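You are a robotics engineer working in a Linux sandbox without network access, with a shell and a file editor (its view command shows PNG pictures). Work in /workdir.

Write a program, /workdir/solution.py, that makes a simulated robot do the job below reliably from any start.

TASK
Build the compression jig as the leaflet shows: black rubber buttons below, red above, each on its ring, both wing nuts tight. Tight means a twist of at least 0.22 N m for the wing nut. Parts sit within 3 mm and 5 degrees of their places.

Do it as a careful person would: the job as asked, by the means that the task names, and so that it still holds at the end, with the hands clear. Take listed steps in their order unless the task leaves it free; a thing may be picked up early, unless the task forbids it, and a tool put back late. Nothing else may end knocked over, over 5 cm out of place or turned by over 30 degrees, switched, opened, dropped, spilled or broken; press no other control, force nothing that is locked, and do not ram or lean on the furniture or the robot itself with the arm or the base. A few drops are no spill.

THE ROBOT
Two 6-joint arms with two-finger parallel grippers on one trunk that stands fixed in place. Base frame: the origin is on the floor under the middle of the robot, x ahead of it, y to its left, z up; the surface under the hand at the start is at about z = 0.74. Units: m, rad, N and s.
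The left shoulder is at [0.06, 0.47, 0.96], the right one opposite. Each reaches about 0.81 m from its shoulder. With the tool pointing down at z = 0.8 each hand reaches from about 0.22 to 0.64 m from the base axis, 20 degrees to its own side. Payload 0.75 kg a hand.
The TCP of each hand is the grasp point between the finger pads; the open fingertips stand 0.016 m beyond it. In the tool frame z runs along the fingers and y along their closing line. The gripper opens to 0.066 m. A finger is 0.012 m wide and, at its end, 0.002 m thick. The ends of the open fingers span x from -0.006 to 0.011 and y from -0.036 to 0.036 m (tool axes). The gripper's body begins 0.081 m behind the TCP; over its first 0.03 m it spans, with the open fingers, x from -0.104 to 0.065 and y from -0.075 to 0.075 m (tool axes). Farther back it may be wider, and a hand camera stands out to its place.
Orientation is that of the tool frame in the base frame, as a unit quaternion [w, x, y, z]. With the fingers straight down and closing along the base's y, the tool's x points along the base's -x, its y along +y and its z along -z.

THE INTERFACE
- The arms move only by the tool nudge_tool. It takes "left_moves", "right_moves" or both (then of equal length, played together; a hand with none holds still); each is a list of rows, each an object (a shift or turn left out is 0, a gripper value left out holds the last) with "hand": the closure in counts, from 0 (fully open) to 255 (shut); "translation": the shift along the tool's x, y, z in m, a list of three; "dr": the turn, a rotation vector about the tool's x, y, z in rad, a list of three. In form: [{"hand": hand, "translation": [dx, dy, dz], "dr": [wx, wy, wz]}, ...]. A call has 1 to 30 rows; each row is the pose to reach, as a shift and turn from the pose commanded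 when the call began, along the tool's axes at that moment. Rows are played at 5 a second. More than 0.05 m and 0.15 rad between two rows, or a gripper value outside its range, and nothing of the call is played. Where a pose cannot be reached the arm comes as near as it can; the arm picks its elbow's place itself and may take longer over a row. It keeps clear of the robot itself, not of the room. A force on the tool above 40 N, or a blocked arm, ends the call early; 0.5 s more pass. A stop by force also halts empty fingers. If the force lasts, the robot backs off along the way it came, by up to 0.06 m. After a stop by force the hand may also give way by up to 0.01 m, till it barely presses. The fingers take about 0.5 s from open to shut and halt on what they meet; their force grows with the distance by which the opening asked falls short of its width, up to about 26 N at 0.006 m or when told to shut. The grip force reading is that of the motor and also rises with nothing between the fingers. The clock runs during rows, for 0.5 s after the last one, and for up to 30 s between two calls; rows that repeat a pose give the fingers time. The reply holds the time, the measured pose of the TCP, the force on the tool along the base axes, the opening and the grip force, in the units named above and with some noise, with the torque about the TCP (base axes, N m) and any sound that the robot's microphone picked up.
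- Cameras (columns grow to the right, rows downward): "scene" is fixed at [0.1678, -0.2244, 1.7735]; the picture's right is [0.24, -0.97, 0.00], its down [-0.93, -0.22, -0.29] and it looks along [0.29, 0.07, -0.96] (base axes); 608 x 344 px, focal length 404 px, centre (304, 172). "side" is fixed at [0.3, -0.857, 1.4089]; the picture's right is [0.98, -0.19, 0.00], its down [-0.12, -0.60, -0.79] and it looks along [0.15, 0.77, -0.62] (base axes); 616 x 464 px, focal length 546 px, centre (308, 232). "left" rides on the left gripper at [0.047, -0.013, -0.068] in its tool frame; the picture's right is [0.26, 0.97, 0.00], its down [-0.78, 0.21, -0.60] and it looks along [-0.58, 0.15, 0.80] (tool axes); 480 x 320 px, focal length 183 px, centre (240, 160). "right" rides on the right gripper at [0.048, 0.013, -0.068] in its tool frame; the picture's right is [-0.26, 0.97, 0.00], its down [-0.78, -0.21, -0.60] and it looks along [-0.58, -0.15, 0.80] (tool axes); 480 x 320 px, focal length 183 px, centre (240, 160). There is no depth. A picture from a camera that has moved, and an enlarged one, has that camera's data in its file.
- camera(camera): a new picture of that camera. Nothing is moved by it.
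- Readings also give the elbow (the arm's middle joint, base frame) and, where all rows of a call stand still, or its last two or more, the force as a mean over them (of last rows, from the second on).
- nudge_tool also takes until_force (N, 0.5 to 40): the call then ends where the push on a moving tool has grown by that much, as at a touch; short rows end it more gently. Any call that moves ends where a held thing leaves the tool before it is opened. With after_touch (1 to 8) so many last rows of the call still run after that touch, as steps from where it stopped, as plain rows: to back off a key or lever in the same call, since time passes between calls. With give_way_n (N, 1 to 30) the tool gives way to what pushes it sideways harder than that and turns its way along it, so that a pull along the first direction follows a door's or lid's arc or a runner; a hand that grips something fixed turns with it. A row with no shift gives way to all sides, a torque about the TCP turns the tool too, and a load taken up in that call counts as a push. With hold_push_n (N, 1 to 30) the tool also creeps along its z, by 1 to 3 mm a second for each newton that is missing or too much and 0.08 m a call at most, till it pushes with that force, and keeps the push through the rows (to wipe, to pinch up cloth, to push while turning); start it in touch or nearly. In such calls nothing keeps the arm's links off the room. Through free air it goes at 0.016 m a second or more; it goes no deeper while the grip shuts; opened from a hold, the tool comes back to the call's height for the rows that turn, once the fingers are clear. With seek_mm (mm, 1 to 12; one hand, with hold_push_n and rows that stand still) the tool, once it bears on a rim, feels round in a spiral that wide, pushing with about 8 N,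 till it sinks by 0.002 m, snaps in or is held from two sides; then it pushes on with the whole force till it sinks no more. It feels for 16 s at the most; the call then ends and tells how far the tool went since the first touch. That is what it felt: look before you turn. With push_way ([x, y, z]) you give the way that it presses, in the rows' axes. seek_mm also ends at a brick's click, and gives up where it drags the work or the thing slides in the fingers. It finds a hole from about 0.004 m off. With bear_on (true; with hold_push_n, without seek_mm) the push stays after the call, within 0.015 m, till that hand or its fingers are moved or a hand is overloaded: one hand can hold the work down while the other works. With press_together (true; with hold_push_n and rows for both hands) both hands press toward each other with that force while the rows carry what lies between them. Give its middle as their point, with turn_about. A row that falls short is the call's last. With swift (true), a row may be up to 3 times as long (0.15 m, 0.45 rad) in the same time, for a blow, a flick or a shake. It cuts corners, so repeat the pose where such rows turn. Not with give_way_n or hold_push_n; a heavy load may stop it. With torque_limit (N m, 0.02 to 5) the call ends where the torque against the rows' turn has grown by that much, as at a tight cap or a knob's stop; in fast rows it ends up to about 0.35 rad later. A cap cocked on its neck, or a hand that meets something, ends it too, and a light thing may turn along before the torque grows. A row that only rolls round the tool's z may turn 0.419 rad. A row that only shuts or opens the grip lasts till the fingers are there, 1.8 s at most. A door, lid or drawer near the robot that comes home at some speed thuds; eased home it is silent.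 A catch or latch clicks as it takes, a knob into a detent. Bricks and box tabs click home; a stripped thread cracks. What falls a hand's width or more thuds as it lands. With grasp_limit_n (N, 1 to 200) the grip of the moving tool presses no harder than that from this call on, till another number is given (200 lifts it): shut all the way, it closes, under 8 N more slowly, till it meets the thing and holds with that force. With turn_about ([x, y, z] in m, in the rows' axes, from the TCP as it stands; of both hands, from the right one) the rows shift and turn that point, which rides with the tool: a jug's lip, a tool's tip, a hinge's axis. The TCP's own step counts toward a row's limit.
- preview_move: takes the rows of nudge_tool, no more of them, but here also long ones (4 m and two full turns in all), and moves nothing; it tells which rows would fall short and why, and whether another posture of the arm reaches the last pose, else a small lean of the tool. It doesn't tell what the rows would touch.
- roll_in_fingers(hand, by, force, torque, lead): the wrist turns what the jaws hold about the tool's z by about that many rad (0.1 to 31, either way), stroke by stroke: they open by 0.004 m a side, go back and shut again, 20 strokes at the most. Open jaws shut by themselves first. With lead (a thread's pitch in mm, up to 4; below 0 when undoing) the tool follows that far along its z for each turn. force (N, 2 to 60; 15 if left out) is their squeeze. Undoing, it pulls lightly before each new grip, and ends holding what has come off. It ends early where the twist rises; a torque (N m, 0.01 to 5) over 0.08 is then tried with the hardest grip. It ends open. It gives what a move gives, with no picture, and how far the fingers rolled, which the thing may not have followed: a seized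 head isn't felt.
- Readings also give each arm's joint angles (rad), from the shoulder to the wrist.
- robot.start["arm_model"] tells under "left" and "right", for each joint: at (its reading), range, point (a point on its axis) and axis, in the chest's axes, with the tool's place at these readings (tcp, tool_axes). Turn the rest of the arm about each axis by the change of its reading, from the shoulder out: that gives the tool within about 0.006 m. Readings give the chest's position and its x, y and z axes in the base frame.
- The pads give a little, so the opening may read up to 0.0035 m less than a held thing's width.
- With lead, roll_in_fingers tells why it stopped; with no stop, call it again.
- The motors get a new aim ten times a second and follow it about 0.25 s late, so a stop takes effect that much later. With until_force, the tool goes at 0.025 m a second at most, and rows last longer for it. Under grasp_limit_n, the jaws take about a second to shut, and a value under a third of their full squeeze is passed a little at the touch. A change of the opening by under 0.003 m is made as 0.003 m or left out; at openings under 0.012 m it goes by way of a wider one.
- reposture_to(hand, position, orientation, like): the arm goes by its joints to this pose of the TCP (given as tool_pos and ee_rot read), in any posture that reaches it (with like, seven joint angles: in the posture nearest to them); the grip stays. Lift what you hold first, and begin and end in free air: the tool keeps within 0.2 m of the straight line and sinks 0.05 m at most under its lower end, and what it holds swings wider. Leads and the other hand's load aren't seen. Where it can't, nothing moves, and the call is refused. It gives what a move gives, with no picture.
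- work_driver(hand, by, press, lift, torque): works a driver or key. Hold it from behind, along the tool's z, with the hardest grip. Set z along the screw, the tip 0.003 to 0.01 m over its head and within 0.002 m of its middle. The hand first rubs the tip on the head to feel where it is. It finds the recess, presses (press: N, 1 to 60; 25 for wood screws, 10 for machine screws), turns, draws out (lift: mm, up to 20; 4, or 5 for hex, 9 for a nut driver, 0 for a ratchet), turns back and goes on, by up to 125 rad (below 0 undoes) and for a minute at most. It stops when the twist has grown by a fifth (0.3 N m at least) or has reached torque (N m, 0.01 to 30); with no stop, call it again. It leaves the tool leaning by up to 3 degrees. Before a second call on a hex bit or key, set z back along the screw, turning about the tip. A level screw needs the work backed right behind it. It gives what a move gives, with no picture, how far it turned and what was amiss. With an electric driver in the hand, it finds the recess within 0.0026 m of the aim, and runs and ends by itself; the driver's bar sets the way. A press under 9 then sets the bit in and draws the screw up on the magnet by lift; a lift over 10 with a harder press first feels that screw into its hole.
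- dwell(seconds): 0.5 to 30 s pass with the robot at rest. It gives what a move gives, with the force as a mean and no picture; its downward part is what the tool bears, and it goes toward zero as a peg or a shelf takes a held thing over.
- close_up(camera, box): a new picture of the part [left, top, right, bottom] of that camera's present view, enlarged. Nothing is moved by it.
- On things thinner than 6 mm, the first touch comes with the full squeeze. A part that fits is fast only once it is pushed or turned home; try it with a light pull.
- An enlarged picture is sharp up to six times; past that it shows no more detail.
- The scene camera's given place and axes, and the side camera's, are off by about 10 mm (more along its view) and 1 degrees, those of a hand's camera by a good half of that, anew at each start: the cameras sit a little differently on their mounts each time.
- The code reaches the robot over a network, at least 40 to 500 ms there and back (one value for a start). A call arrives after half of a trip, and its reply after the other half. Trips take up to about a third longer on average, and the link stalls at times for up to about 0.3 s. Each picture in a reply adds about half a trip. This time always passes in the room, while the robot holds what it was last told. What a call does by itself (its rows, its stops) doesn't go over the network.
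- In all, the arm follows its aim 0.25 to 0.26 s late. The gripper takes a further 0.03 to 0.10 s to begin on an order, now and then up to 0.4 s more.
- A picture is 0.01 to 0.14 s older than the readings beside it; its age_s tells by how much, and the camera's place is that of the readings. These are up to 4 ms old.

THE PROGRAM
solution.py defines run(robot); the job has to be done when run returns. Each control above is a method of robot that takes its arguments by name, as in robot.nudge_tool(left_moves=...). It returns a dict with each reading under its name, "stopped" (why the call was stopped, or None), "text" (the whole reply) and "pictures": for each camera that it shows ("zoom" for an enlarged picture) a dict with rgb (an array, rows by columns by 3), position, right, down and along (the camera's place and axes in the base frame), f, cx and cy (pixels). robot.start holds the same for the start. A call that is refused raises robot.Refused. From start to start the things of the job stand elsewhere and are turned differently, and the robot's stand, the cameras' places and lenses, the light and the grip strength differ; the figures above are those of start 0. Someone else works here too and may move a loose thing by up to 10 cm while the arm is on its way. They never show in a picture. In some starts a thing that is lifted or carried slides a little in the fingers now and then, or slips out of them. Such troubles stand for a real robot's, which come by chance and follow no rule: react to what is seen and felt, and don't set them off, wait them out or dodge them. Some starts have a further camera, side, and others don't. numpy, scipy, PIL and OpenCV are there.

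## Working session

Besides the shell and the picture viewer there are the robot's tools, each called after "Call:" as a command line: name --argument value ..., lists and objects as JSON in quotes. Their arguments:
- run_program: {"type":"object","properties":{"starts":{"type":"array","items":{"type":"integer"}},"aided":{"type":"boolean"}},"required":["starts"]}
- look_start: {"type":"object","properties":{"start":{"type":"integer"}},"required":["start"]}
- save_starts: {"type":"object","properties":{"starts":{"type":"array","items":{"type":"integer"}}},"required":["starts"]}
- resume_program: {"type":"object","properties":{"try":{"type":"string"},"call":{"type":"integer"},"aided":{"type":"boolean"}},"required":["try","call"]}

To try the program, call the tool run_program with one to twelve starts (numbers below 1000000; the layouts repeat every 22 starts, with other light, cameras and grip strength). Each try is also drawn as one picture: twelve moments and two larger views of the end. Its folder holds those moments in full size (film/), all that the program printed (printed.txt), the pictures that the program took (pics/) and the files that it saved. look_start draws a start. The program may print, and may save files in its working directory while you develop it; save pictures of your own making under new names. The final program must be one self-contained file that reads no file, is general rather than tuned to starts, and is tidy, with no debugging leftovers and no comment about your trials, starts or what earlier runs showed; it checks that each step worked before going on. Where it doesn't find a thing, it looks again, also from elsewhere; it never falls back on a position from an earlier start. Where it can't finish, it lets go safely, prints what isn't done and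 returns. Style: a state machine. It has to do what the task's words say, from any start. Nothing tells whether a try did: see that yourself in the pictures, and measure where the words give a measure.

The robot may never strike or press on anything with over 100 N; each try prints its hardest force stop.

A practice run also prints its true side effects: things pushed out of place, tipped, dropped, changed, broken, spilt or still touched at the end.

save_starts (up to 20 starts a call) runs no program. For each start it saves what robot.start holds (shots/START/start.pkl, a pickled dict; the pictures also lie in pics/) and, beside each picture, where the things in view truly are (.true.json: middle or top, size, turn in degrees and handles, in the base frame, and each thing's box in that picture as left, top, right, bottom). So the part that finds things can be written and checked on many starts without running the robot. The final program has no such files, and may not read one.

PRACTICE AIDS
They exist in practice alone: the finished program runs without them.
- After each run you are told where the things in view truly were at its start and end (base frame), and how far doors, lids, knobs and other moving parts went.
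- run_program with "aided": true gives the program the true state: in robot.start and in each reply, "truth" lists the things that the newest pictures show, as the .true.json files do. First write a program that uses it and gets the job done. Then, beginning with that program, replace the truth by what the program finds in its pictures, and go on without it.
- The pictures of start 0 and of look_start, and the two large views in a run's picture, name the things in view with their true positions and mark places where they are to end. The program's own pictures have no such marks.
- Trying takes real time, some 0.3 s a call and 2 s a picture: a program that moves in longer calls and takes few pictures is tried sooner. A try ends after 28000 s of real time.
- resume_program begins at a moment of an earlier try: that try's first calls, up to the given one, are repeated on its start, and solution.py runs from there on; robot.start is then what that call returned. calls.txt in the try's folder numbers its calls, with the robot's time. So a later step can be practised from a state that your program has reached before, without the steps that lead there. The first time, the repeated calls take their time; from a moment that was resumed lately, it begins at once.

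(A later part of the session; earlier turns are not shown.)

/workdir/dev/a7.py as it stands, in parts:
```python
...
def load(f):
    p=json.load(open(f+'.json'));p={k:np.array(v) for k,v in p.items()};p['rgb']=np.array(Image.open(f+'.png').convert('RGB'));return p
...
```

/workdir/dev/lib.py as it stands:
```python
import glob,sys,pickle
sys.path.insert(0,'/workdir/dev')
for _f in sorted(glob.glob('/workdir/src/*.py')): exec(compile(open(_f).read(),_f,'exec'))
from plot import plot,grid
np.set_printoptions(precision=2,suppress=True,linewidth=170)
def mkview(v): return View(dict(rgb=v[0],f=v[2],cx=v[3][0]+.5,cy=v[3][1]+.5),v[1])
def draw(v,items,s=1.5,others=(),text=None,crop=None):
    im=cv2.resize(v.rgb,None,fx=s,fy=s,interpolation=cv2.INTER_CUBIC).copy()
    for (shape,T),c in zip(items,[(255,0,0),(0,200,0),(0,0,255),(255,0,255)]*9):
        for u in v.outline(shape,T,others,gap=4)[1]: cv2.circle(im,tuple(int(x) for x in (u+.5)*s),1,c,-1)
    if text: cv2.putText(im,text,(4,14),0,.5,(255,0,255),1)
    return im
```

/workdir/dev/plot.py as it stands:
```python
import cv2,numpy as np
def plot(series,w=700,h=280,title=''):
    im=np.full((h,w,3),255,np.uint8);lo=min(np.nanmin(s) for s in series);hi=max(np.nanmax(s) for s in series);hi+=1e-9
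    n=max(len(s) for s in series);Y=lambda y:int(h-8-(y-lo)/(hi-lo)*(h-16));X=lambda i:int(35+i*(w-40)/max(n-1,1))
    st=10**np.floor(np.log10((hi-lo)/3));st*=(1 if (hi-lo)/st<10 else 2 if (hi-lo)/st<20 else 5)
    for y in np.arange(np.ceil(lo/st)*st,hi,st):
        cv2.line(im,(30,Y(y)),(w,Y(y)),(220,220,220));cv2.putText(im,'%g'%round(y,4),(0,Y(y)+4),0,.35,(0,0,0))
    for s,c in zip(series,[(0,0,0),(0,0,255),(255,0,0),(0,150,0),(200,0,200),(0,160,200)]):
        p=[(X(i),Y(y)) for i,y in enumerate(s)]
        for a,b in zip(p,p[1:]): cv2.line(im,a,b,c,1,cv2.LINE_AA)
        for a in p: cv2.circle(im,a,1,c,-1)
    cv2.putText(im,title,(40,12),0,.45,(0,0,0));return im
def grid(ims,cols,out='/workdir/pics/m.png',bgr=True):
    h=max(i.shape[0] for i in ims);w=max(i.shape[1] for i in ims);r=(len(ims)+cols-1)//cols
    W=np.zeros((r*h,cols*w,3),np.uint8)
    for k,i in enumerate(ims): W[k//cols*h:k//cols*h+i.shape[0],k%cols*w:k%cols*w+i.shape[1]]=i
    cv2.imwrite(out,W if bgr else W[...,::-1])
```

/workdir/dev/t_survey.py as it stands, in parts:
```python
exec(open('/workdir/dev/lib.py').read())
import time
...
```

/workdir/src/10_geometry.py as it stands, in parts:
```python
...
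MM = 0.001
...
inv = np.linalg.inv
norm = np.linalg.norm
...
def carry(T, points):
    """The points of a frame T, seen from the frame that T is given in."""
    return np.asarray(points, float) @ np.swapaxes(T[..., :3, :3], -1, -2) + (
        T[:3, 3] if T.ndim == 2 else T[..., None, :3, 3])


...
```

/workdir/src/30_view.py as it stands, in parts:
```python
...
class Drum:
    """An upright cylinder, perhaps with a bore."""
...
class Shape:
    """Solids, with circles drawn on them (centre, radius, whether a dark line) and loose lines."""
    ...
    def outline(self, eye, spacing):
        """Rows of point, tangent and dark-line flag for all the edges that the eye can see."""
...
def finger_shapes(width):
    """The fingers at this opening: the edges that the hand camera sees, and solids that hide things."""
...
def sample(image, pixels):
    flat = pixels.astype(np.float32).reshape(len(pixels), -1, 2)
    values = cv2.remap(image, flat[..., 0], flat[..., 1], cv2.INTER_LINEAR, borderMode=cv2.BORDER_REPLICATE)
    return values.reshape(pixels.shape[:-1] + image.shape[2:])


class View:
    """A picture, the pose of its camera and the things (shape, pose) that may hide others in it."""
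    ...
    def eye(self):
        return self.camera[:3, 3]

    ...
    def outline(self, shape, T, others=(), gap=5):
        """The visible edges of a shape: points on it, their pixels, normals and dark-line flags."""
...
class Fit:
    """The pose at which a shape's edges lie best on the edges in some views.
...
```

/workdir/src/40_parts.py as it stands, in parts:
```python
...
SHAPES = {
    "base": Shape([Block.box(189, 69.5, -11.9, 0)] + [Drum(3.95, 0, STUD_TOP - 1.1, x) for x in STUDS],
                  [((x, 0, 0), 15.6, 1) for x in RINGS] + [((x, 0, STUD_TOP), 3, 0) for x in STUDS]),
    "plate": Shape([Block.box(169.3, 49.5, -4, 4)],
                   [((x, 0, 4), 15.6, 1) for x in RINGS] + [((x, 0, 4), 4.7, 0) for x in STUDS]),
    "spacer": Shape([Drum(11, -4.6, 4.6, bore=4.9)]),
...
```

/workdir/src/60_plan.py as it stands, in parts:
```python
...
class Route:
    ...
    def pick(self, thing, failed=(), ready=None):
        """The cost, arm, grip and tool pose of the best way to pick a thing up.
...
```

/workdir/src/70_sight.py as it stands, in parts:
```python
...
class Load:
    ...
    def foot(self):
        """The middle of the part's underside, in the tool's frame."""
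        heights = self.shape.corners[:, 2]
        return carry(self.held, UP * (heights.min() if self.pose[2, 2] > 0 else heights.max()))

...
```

View /workdir/pics/m.png

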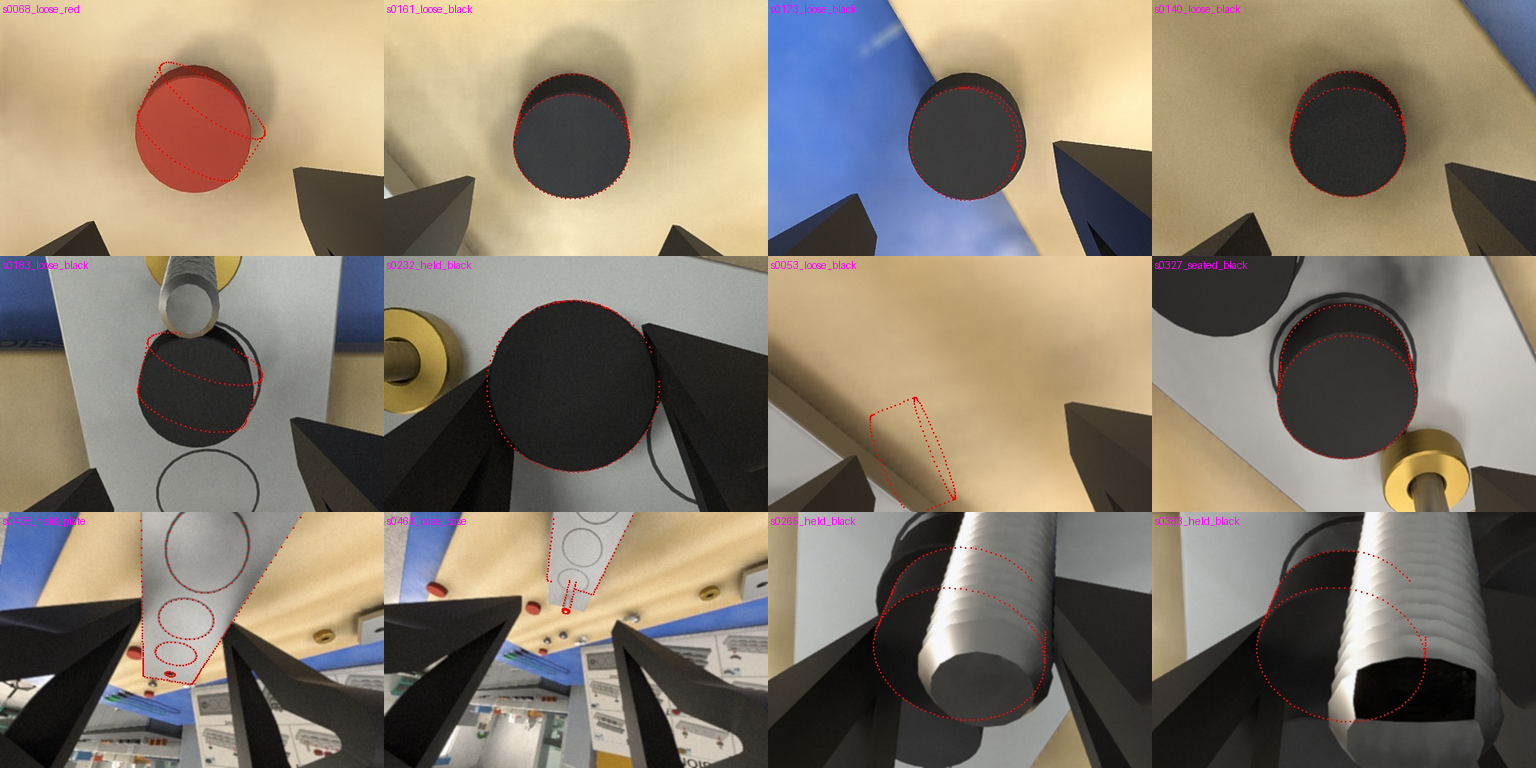

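```bash
cd /workdir; cat >> dev/lib.py <<'E'
import json,os
from PIL import Image
class Rec: pass
def load_views(run, pick=lambda name: True):
    out=[]; pics=[(f,json.load(open(f))) for f in sorted(glob.glob(f'/workdir/runs/{run}/pics/*_zoom.json'),key=lambda f:int(os.path.basename(f).split('_')[0]))]; k=0
    for call,name,cam,f,centre,Ts,truth,others,tool,width,base in pickle.load(open(f'/workdir/runs/{run}/views.pkl','rb')):
        j=k
        while j<len(pics) and not(abs(pics[j][1]['f']-f)<.06 and abs(pics[j][1]['cx']-.5-centre[0])<.06 and abs(pics[j][1]['cy']-.5-centre[1])<.06): j+=1
        if j==len(pics): continue
        k=j+1
        if not pick(name) or not Ts: continue
        r=Rec(); r.call,r.name,r.T,r.truth,r.tool,r.width,r.base,r.run=call,name,Ts[0],truth,tool,width,base,run; r.kind=name.split('_')[1]
        r.others=[(SHAPES[n],T) for n,T in others]
        r.view=View(dict(rgb=np.array(Image.open(pics[j][0][:-4]+'png').convert('RGB')),f=f,cx=centre[0]+.5,cy=centre[1]+.5),cam,[(finger_shapes(width)[1],tool)])
        out.append(r)
    return out
def runs(pat): return sorted(os.path.basename(d) for d in glob.glob('/workdir/runs/'+pat) if os.path.exists(d+'/views.pkl'))
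E
cat > dev/c1.py <<'E'
exec(open('/workdir/dev/lib.py').read())
def edge_score(v,S,T,o):
    _,px,n,d=v.outline(S,T,o,gap=2);e=norm(sample(v.log,px+n)-sample(v.log,px-n),axis=-1); return np.mean(e/(e+.25))
R=[r for run in runs('019*') for r in load_views(run,lambda n:n.startswith('seated'))]
for r in R:
    if r.kind=='spacer': mk=lambda h:Shape([Drum(11,-h,h,bore=4.9)]); hs=np.arange(4.3,5.2,.1); r0=11
    else: mk=lambda h:Shape([Drum(14.5,-h,h)]); hs=np.arange(5.7,6.8,.1); r0=14.5
    c=[]
    for h in hs:
        F=Fit([(r.view,mk(h),r.others)],r.T,[.01]*3+[.002]*3,reaches=(10,6,4,3,2,2)); c.append((edge_score(r.view,mk(h),F.pose,r.others),h,F))
    s,h,F=max(c,key=lambda x:x[0]); eye=carry(inv(r.base),r.view.eye); foot=carry(inv(r.base)@F.pose,[0,0,-h*MM]); k=eye[2]/(eye[2]-foot[2])
    print(r.run,r.call,r.kind,'sup%.2f r %.2f h %.2f'%(F.support,r0*k,2*h*k),(eye+(foot-eye)*k)[:2]*1e3)
E
python dev/c1.py; awk '$2=="#327",$2=="#461"' runs/019_start1/trace.txt | grep -A100 'CHOOSE plate' | cut -c1-140 | head -70
```

```text
019_start0 106 spacer sup0.84 r 10.69 h 10.10 [-69.42   0.27]
019_start0 138 spacer sup0.94 r 10.93 h 9.54 [69.52 -0.09]
019_start0 181 black sup0.96 r 14.42 h 12.73 [-37.6   -0.93]
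019_start1 150 spacer sup0.89 r 10.92 h 9.53 [-69.65  -0.43]
019_start1 178 spacer sup0.96 r 10.90 h 10.30 [69.46  0.39]
019_start1 201 black sup0.92 r 14.54 h 11.43 [-36.19   1.15]
019_start1 246 black sup0.92 r 14.66 h 11.53 [-36.8    1.15]
019_start1 247 black sup0.95 r 14.65 h 11.72 [-0.73 -0.43]
 566 #360 CHOOSE plate
 566 #360 FETCH
 579 #363    loose plate trust0.93 [519.1 137.7 766.8] err[ 4.1 -2.3  0.8] tilt0/0
 579 #363    take plate left grip 0 lean-15 q [ 0.6  0.9  1.1  0.3  1.  -1.2]
 582 #364    settled [ 0.6  0.9  0.1  0.1  0.  -0.2]
 587 #367    settled [-0.1 -0.7  0.7 -0.5 -0.  -0.1]
 590 #369    shut w49.9 miss [ 0.  -0.6  0.7]
 592 #371    held plate trust0.95 H[ 5.3 -0.2  9.1] pitch-16 w49.9 err[ 3.7 -2.3  1.7] tilt1/1
 592 #371 SEAT
 592 #371     lean-15 q [ 1.   1.1  0.7 -0.   1.1  0.1]
 596 #373    held plate trust0.91 H[ 5.3 -0.3  9. ] pitch-16 w49.9 err[ 2.7 -2.6  0.3] tilt0/0 inbase[  0.3 -54.4  92.5]
 596 #374    base base trust0.79 [416.5 -55.7 766.3] err[ 4.5 -1.7] yaw-1.4
 601 #377    held plate trust0.93 H[ 5.3 -0.2  9. ] pitch-16 w49.9 err[ 2.5 -2.1 -0.1] tilt1/1 inbase[-0.5 -1.3 66.6]
 611 #383    settled [-0.4  0.9 -3.5 -0.   0.4  0.1]
 613 #385    held plate trust0.92 H[ 5.3 -0.2  9. ] pitch-16 w49.9 err[ 2.3 -1.3  0.1] tilt0/0 inbase[-2.1 -1.2 62.9]
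 615 #387    held plate trust0.95 H[ 5.3 -0.2  9. ] pitch-16 w49.9 err[ 1.7 -1.6  0.5] tilt1/1 inbase[ 1.8 -0.7 66.2]
 619 #389    settled [ 0.  -0.3 -0.5 -0.3  0.3 -0. ]
 621 #391    held plate trust0.93 H[ 5.3 -0.2  9. ] pitch-16 w49.9 err[ 2.6 -1.5  0.1] tilt0/0 inbase[-3.2 -0.7 62.8]
 623 #393    held plate trust0.92 H[ 5.3 -0.2  9. ] pitch-15 w49.9 err[ 1.8 -2.   0.1] tilt1/1 inbase[ 2.1 -1.2 63.8]
 628 #396    settled [ 0.  -0.3 -1.5 -0.5  0.1  0.2]
 631 #398    held plate trust0.92 H[ 5.3 -0.2  9.1] pitch-15 w49.9 err[ 2.5 -2.   0.4] tilt0/0 inbase[ 0.  -0.6 63.1]
 633 #400    held plate trust0.93 H[ 5.3 -0.2  9.1] pitch-15 w49.9 err[ 2.1 -2.2  0.4] tilt0/0 inbase[-2.4 -0.5 75.2]
 642 #406    settled [-0.1  0.4 -5.1  0.1  0.3  0.1]
 644 #408    held plate trust0.91 H[ 5.3 -0.2  9. ] pitch-15 w49.9 err[ 2.5 -2.2  0.3] tilt0/0 inbase[-2.9 -0.9 63. ]
 647 #410    held plate trust0.92 H[ 5.3 -0.2  9.1] pitch-15 w49.9 err[ 1.8 -1.5 -0.2] tilt1/0 inbase[ 0.5 -2.5 63.5]
 652 #413    settled [ 0.   0.2  0.2 -0.8 -0.   0.1]
 654 #415    held plate trust0.91 H[ 5.4 -0.2  9.1] pitch-14 w49.9 err[ 2.6 -1.7  0.1] tilt0/0 inbase[-0.9 -2.5 62.8]
 656 #417    held plate trust0.94 H[ 5.4 -0.2  9.1] pitch-14 w49.9 err[ 1.8 -2.4 -0.9] tilt1/1 inbase[ 0.4  0.2 74.8]
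 661 #420    settled [ 0.   0.1 -1.  -0.   0.2 -0.1]
 664 #422    held plate trust0.90 H[ 5.4 -0.2  9. ] pitch-14 w49.9 err[ 2.3 -1.6 -0.1] tilt0/0 inbase[ 0.3  0.7 62.7]
 666 #424    held plate trust0.92 H[ 5.4 -0.2  9.1] pitch-14 w49.9 err[ 2.5 -2.1  0.3] tilt1/1 inbase[ 1.2 -2.5 71. ]
 671 #427    settled [ 0.3  0.3 -1.7  0.1  0.8  0.1]
 673 #429    held plate trust0.90 H[ 5.4 -0.2  9.1] pitch-14 w49.9 err[ 2.6 -2.3  0.2] tilt0/0 inbase[-0.1 -1.8 62.9]
 675 #431    held plate trust0.92 H[ 5.4 -0.2  9.1] pitch-14 w49.9 err[ 2.7 -2.4 -0.2] tilt1/1 inbase[-2.8 -2.3 72.6]
 684 #436    settled [ 0.4  0.2  0.3 -0.2  0.5  0.1]
 686 #438    held plate trust0.90 H[ 5.4 -0.2  9.1] pitch-14 w49.9 err[ 2.2 -1.7  0.2] tilt0/0 inbase[-4.3 -2.  63. ]
 686 #438 !! SETBACK the plate does not go to its place
 686 #438 RECOVER
 688 #439 SURVEY
 700 #448    survey 10 [('nut', [625.0, -230.0, 760.0], 89), ('nut', [605.0, -89.0, 760.0], 89)] base [413.2 -55.9 127.4]
 700 #448 SEAT
 700 #448     lean-15 q [ 1.   1.1  0.7 -0.   1.1  0.1]
 717 #451    held plate trust0.89 H[ 5.4 -0.3  9.1] pitch-14 w49.9 err[ 2.3 -2.3  0.3] tilt1/1 inbase[  4.3 -51.7  90. ]
 717 #452    base base trust0.76 [415.  -56.  763.9] err[ 3. -2.] yaw-0.9
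 722 #455    held plate trust0.92 H[ 5.4 -0.2  9.1] pitch-14 w49.9 err[ 2.1 -2.6 -0.5] tilt0/0 inbase[ 0.2 -0.4 67.6]
 722 #455    settled [ 0.2  0.4 -1.4  0.2  0.1  0. ]
 725 #457    held plate trust0.93 H[ 5.4 -0.2  9.2] pitch-21 w49.9 err[ 2.3 -1.8 -0.1] tilt7/7 inbase[ 0.4 -0.4 57. ]
 733 #460 INSPECT
 733 #461 !! SETBACK the base is not where it wasTraceback (most recent call last):
  File "/workdir/dev/c1.py", line 10, in <module>
    F=Fit([(r.view,mk(h),r.others)],r.T,[.01]*3+[.002]*3,reaches=(10,6,4,3,2,2)); c.append((edge_score(r.view,mk(h),F.pose,r.others),h,F))
                                                                                            ~~~~~~~~~~^^^^^^^^^^^^^^^^^^^^^^^^^^^^^^
  File "/workdir/dev/c1.py", line 3, in edge_score
    _,px,n,d=v.outline(S,T,o,gap=2);e=norm(sample(v.log,px+n)-sample(v.log,px-n),axis=-1); return np.mean(e/(e+.25))
                                           ~~~~~~^^^^^^^^^^^^
  File "/workdir/src/30_view.py", line 126, in sample
    flat = pixels.astype(np.float32).reshape(len(pixels), -1, 2)
ValueError: cannot reshape array of size 0 into shape (0,newaxis,2)
```

```bash
cd /workdir; grep -A45 -m1 'CHOOSE black' runs/019_start5/trace.txt | cut -c1-140| grep -v settled; echo ...;  awk '{n=substr($2,2)+0} n>=195 && n<=262' runs/019_start5/trace.txt | cut -c1-140 | grep -v settled
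```

```text
 263 #130 CHOOSE black
 263 #130 FETCH
 267 #132    loose black trust0.80 [ 349.4 -242.7  758.2] err[-6.6  0.3  0.2] tilt2/0
 267 #132    take black right grip 0 lean0 q [ 0.7  0.5  2.  -0.   0.7 -0.4]
 283 #140    shut w27.2 miss [-0.3  0.1 -0.7]
 285 #142    held black trust0.76 H[4.5 0.2 9. ] pitch-2 w27.2 err[-6.8 -0.7 -0.2] tilt2/0
 285 #142 SEAT
 285 #142     lean0 q [1.  0.8 1.3 0.  1.  1.3]
 290 #144    held black trust0.84 H[4.5 0.2 9.3] pitch1 w27.2 err[-8.9 -2.1  0. ] tilt1/1 inbase[-39.5  -1.   36.1]
 290 #145    base base trust0.91 [368.4 -44.3 764. ] err[-8.6 -1.3] yaw0.4
 294 #147    held black trust0.83 H[4.6 0.2 9.2] pitch1 w27.2 err[-8.8 -0.4 -0.2] tilt0/1 inbase[-35.2  -0.1   4.6]
 307 #155    held black trust0.80 H[4.5 0.1 9.2] pitch1 w27.2 err[-8.8 -1.2 -0.5] tilt1/1 inbase[-36.2  -1.    0.3]
 312 #157 INSPECT
 312 #158    base base trust0.90 [368.7 -43.3 764.2] err[-8.3 -0.3] yaw0.3
 312 #159    seated black trust0.83 off[-0.6 -1.5  0.3] err[-8.9 -0.7  0.6] tilt2/0
 312 #159 CHOOSE black
 312 #159 FETCH
 316 #161    loose black trust0.88 [ 470.6 -178.8  758.1] err[-8.4  0.2  0.1] tilt2/0
 316 #161    take black right grip 0 lean0 q [0.6 0.8 1.4 0.  1.  0.6]
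 330 #168    shut w27.2 miss [-0.3  0.2  1.7]
 332 #170    held black trust0.77 H[ 2.5  0.1 11.5] pitch-0 w27.2 err[-7.7 -0.3 -0.7] tilt3/0
 332 #170 SEAT
 332 #170     lean0 q [0.9 0.8 1.2 0.  1.1 0.9]
 336 #172    held black trust0.85 H[ 2.4  0.2 11.8] pitch1 w27.2 err[-8.5 -1.2  0.1] tilt2/1 inbase[-0.2  0.1 34.9]
 336 #173    base base trust0.81 [368.3 -43.8 764.1] err[-8.7 -0.8] yaw0.3
 340 #175    held black trust0.90 H[ 2.4  0.2 11.8] pitch1 w27.2 err[-9.2 -0.6 -0.6] tilt0/1 inbase[0.4 0.2 6.3]
 344 #178    held black trust0.90 H[ 2.4  0.2 11.8] pitch1 w27.2 err[-9.2 -0.8  0. ] tilt0/1 inbase[0.6 1.1 0.9]
 348 #180 INSPECT
 348 #181    base base trust0.84 [368.  -44.4 764.6] err[-9.  -1.4] yaw0.3
 348 #182    seated black trust0.79 off[-0.6 -1.3 -0. ] err[-9.6 -1.6  0.9] tilt1/0
 348 #183    seated black trust0.85 off[0.2 0.9 0.2] err[-9.7 -1.6  0.8] tilt2/0
 348 #183 CHOOSE black
 348 #183 FETCH
 354 #185    loose black trust0.84 [612.8 -68.2 757.3] err[-11.2  -0.2  -0.7] tilt2/0
 354 #185    take black right grip 0 lean-30 q [ 0.6  1.1  0.7 -0.1  0.7  0.2]
 369 #193    shut w27.1 miss [-0.   0.8  0.3]
 371 #195    held black trust0.86 H[ 5.1  0.  13.5] pitch-29 w27.1 err[-8.   0.7 -2.3] tilt1/0
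 371 #195 SEAT
...
 371 #195    held black trust0.86 H[ 5.1  0.  13.5] pitch-29 w27.1 err[-8.   0.7 -2.3] tilt1/0
 371 #195 SEAT
 371 #195     lean-30 q [ 0.7  1.   0.9  0.5  1.4 -2. ]
 378 #197    held black trust0.79 H[ 5.1  0.1 13.5] pitch-29 w27.1 err[-9.2 -0.7 -1.2] tilt1/1 inbase[33.3  1.7 35.5]
 378 #198    base base trust0.68 [368.3 -44.7 763.5] err[-8.7 -1.7] yaw0.4
 382 #200    held black trust0.90 H[ 5.3  0.2 13.2] pitch-30 w27.1 err[-10.9  -1.9   0.5] tilt1/2 inbase[34.7  0.7  7.3]
 386 #203    held black trust0.59 H[ 6.   0.2 11.8] pitch-29 w27.2 err[-7.6 -2.2  0.7] tilt1/0 inbase[36.1  0.5  1.5]
 391 #205 INSPECT
 391 #206    base base trust0.70 [368.6 -45.6 764. ] err[-8.4 -1.6] yaw0.2
 391 #207    seated black trust0.66 off[-1.4 -1.5 -0.2] err[-9.7 -2.3  0.2] tilt0/0
 391 #208    seated black trust0.62 off[-0.   0.6  0.2] err[-9.3 -1.9  0.2] tilt1/0
 391 #209    seated black trust0.84 off[-0.6  2.1  0.9] err[-7.9 -2.2  0.5] tilt1/0
 391 #209 CHOOSE black
 391 #209 FETCH
 398 #211    loose black trust0.66 [403.3 -43.9 770.3] err[-8.7 -0.9  0.3] tilt1/0
 398 #211    take black right grip 0 lean0 q [0.9 0.9 1.1 0.  1.2 0.6]
 412 #218    shut w27.1 miss [0.4 0.4 0.7]
 414 #220    held black trust0.87 H[ 3.7  0.2 10.7] pitch1 w27.1 err[-8.5 -0.6  0.3] tilt1/1 inbase[35.4  4.6 35.7]
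 414 #220 SEAT
 414 #220     lean0 q [1.  0.8 1.3 0.  1.  0.5]
 417 #222    held black trust0.83 H[ 3.8  0.2 10.5] pitch1 w27.1 err[-8.6 -0.6  0.4] tilt1/0 inbase[-35.6   1.2  34. ]
 417 #223    base base trust0.87 [368.2 -44.5 764.7] err[-8.8 -0.5] yaw0.1
 421 #225    held black trust0.69 H[4.2 0.1 9.9] pitch1 w27.1 err[-9.1 -1.3  0.4] tilt3/1 inbase[-35.7   0.7  12.5]
 435 #233    held black trust0.74 H[4.3 0.1 7.3] pitch1 w27.2 err[-8.8 -0.9  0.4] tilt1/0 inbase[-34.4   3.9  11.4]
 437 #235    held black trust0.72 H[4.3 0.1 7.3] pitch1 w27.2 err[-9.5 -0.4  0.7] tilt1/0 inbase[-34.1   4.4  11.7]
 451 #243    held black trust0.73 H[4.4 0.1 6.7] pitch-1 w27.4 err[-8.9 -0.9  0.1] tilt3/0 inbase[-33.8   5.1  11.2]
 454 #245    held black trust0.55 H[ 4.2 -0.1  6.3] pitch-2 w27.4 err[-8.9 -0.6  0.4] tilt2/1 inbase[-33.7   5.3  11.4]
 468 #253    held black trust0.54 H[ 4.  -0.1  5.9] pitch-4 w27.6 err[-8.9 -0.4 -0.1] tilt2/0 inbase[-33.7   4.5  11. ]
 470 #255    held black trust0.52 H[ 3.4 -0.2  6.5] pitch-4 w27.6 err[-8.4 -0.2 -0.6] tilt1/1 inbase[-33.    4.7  10.5]
```

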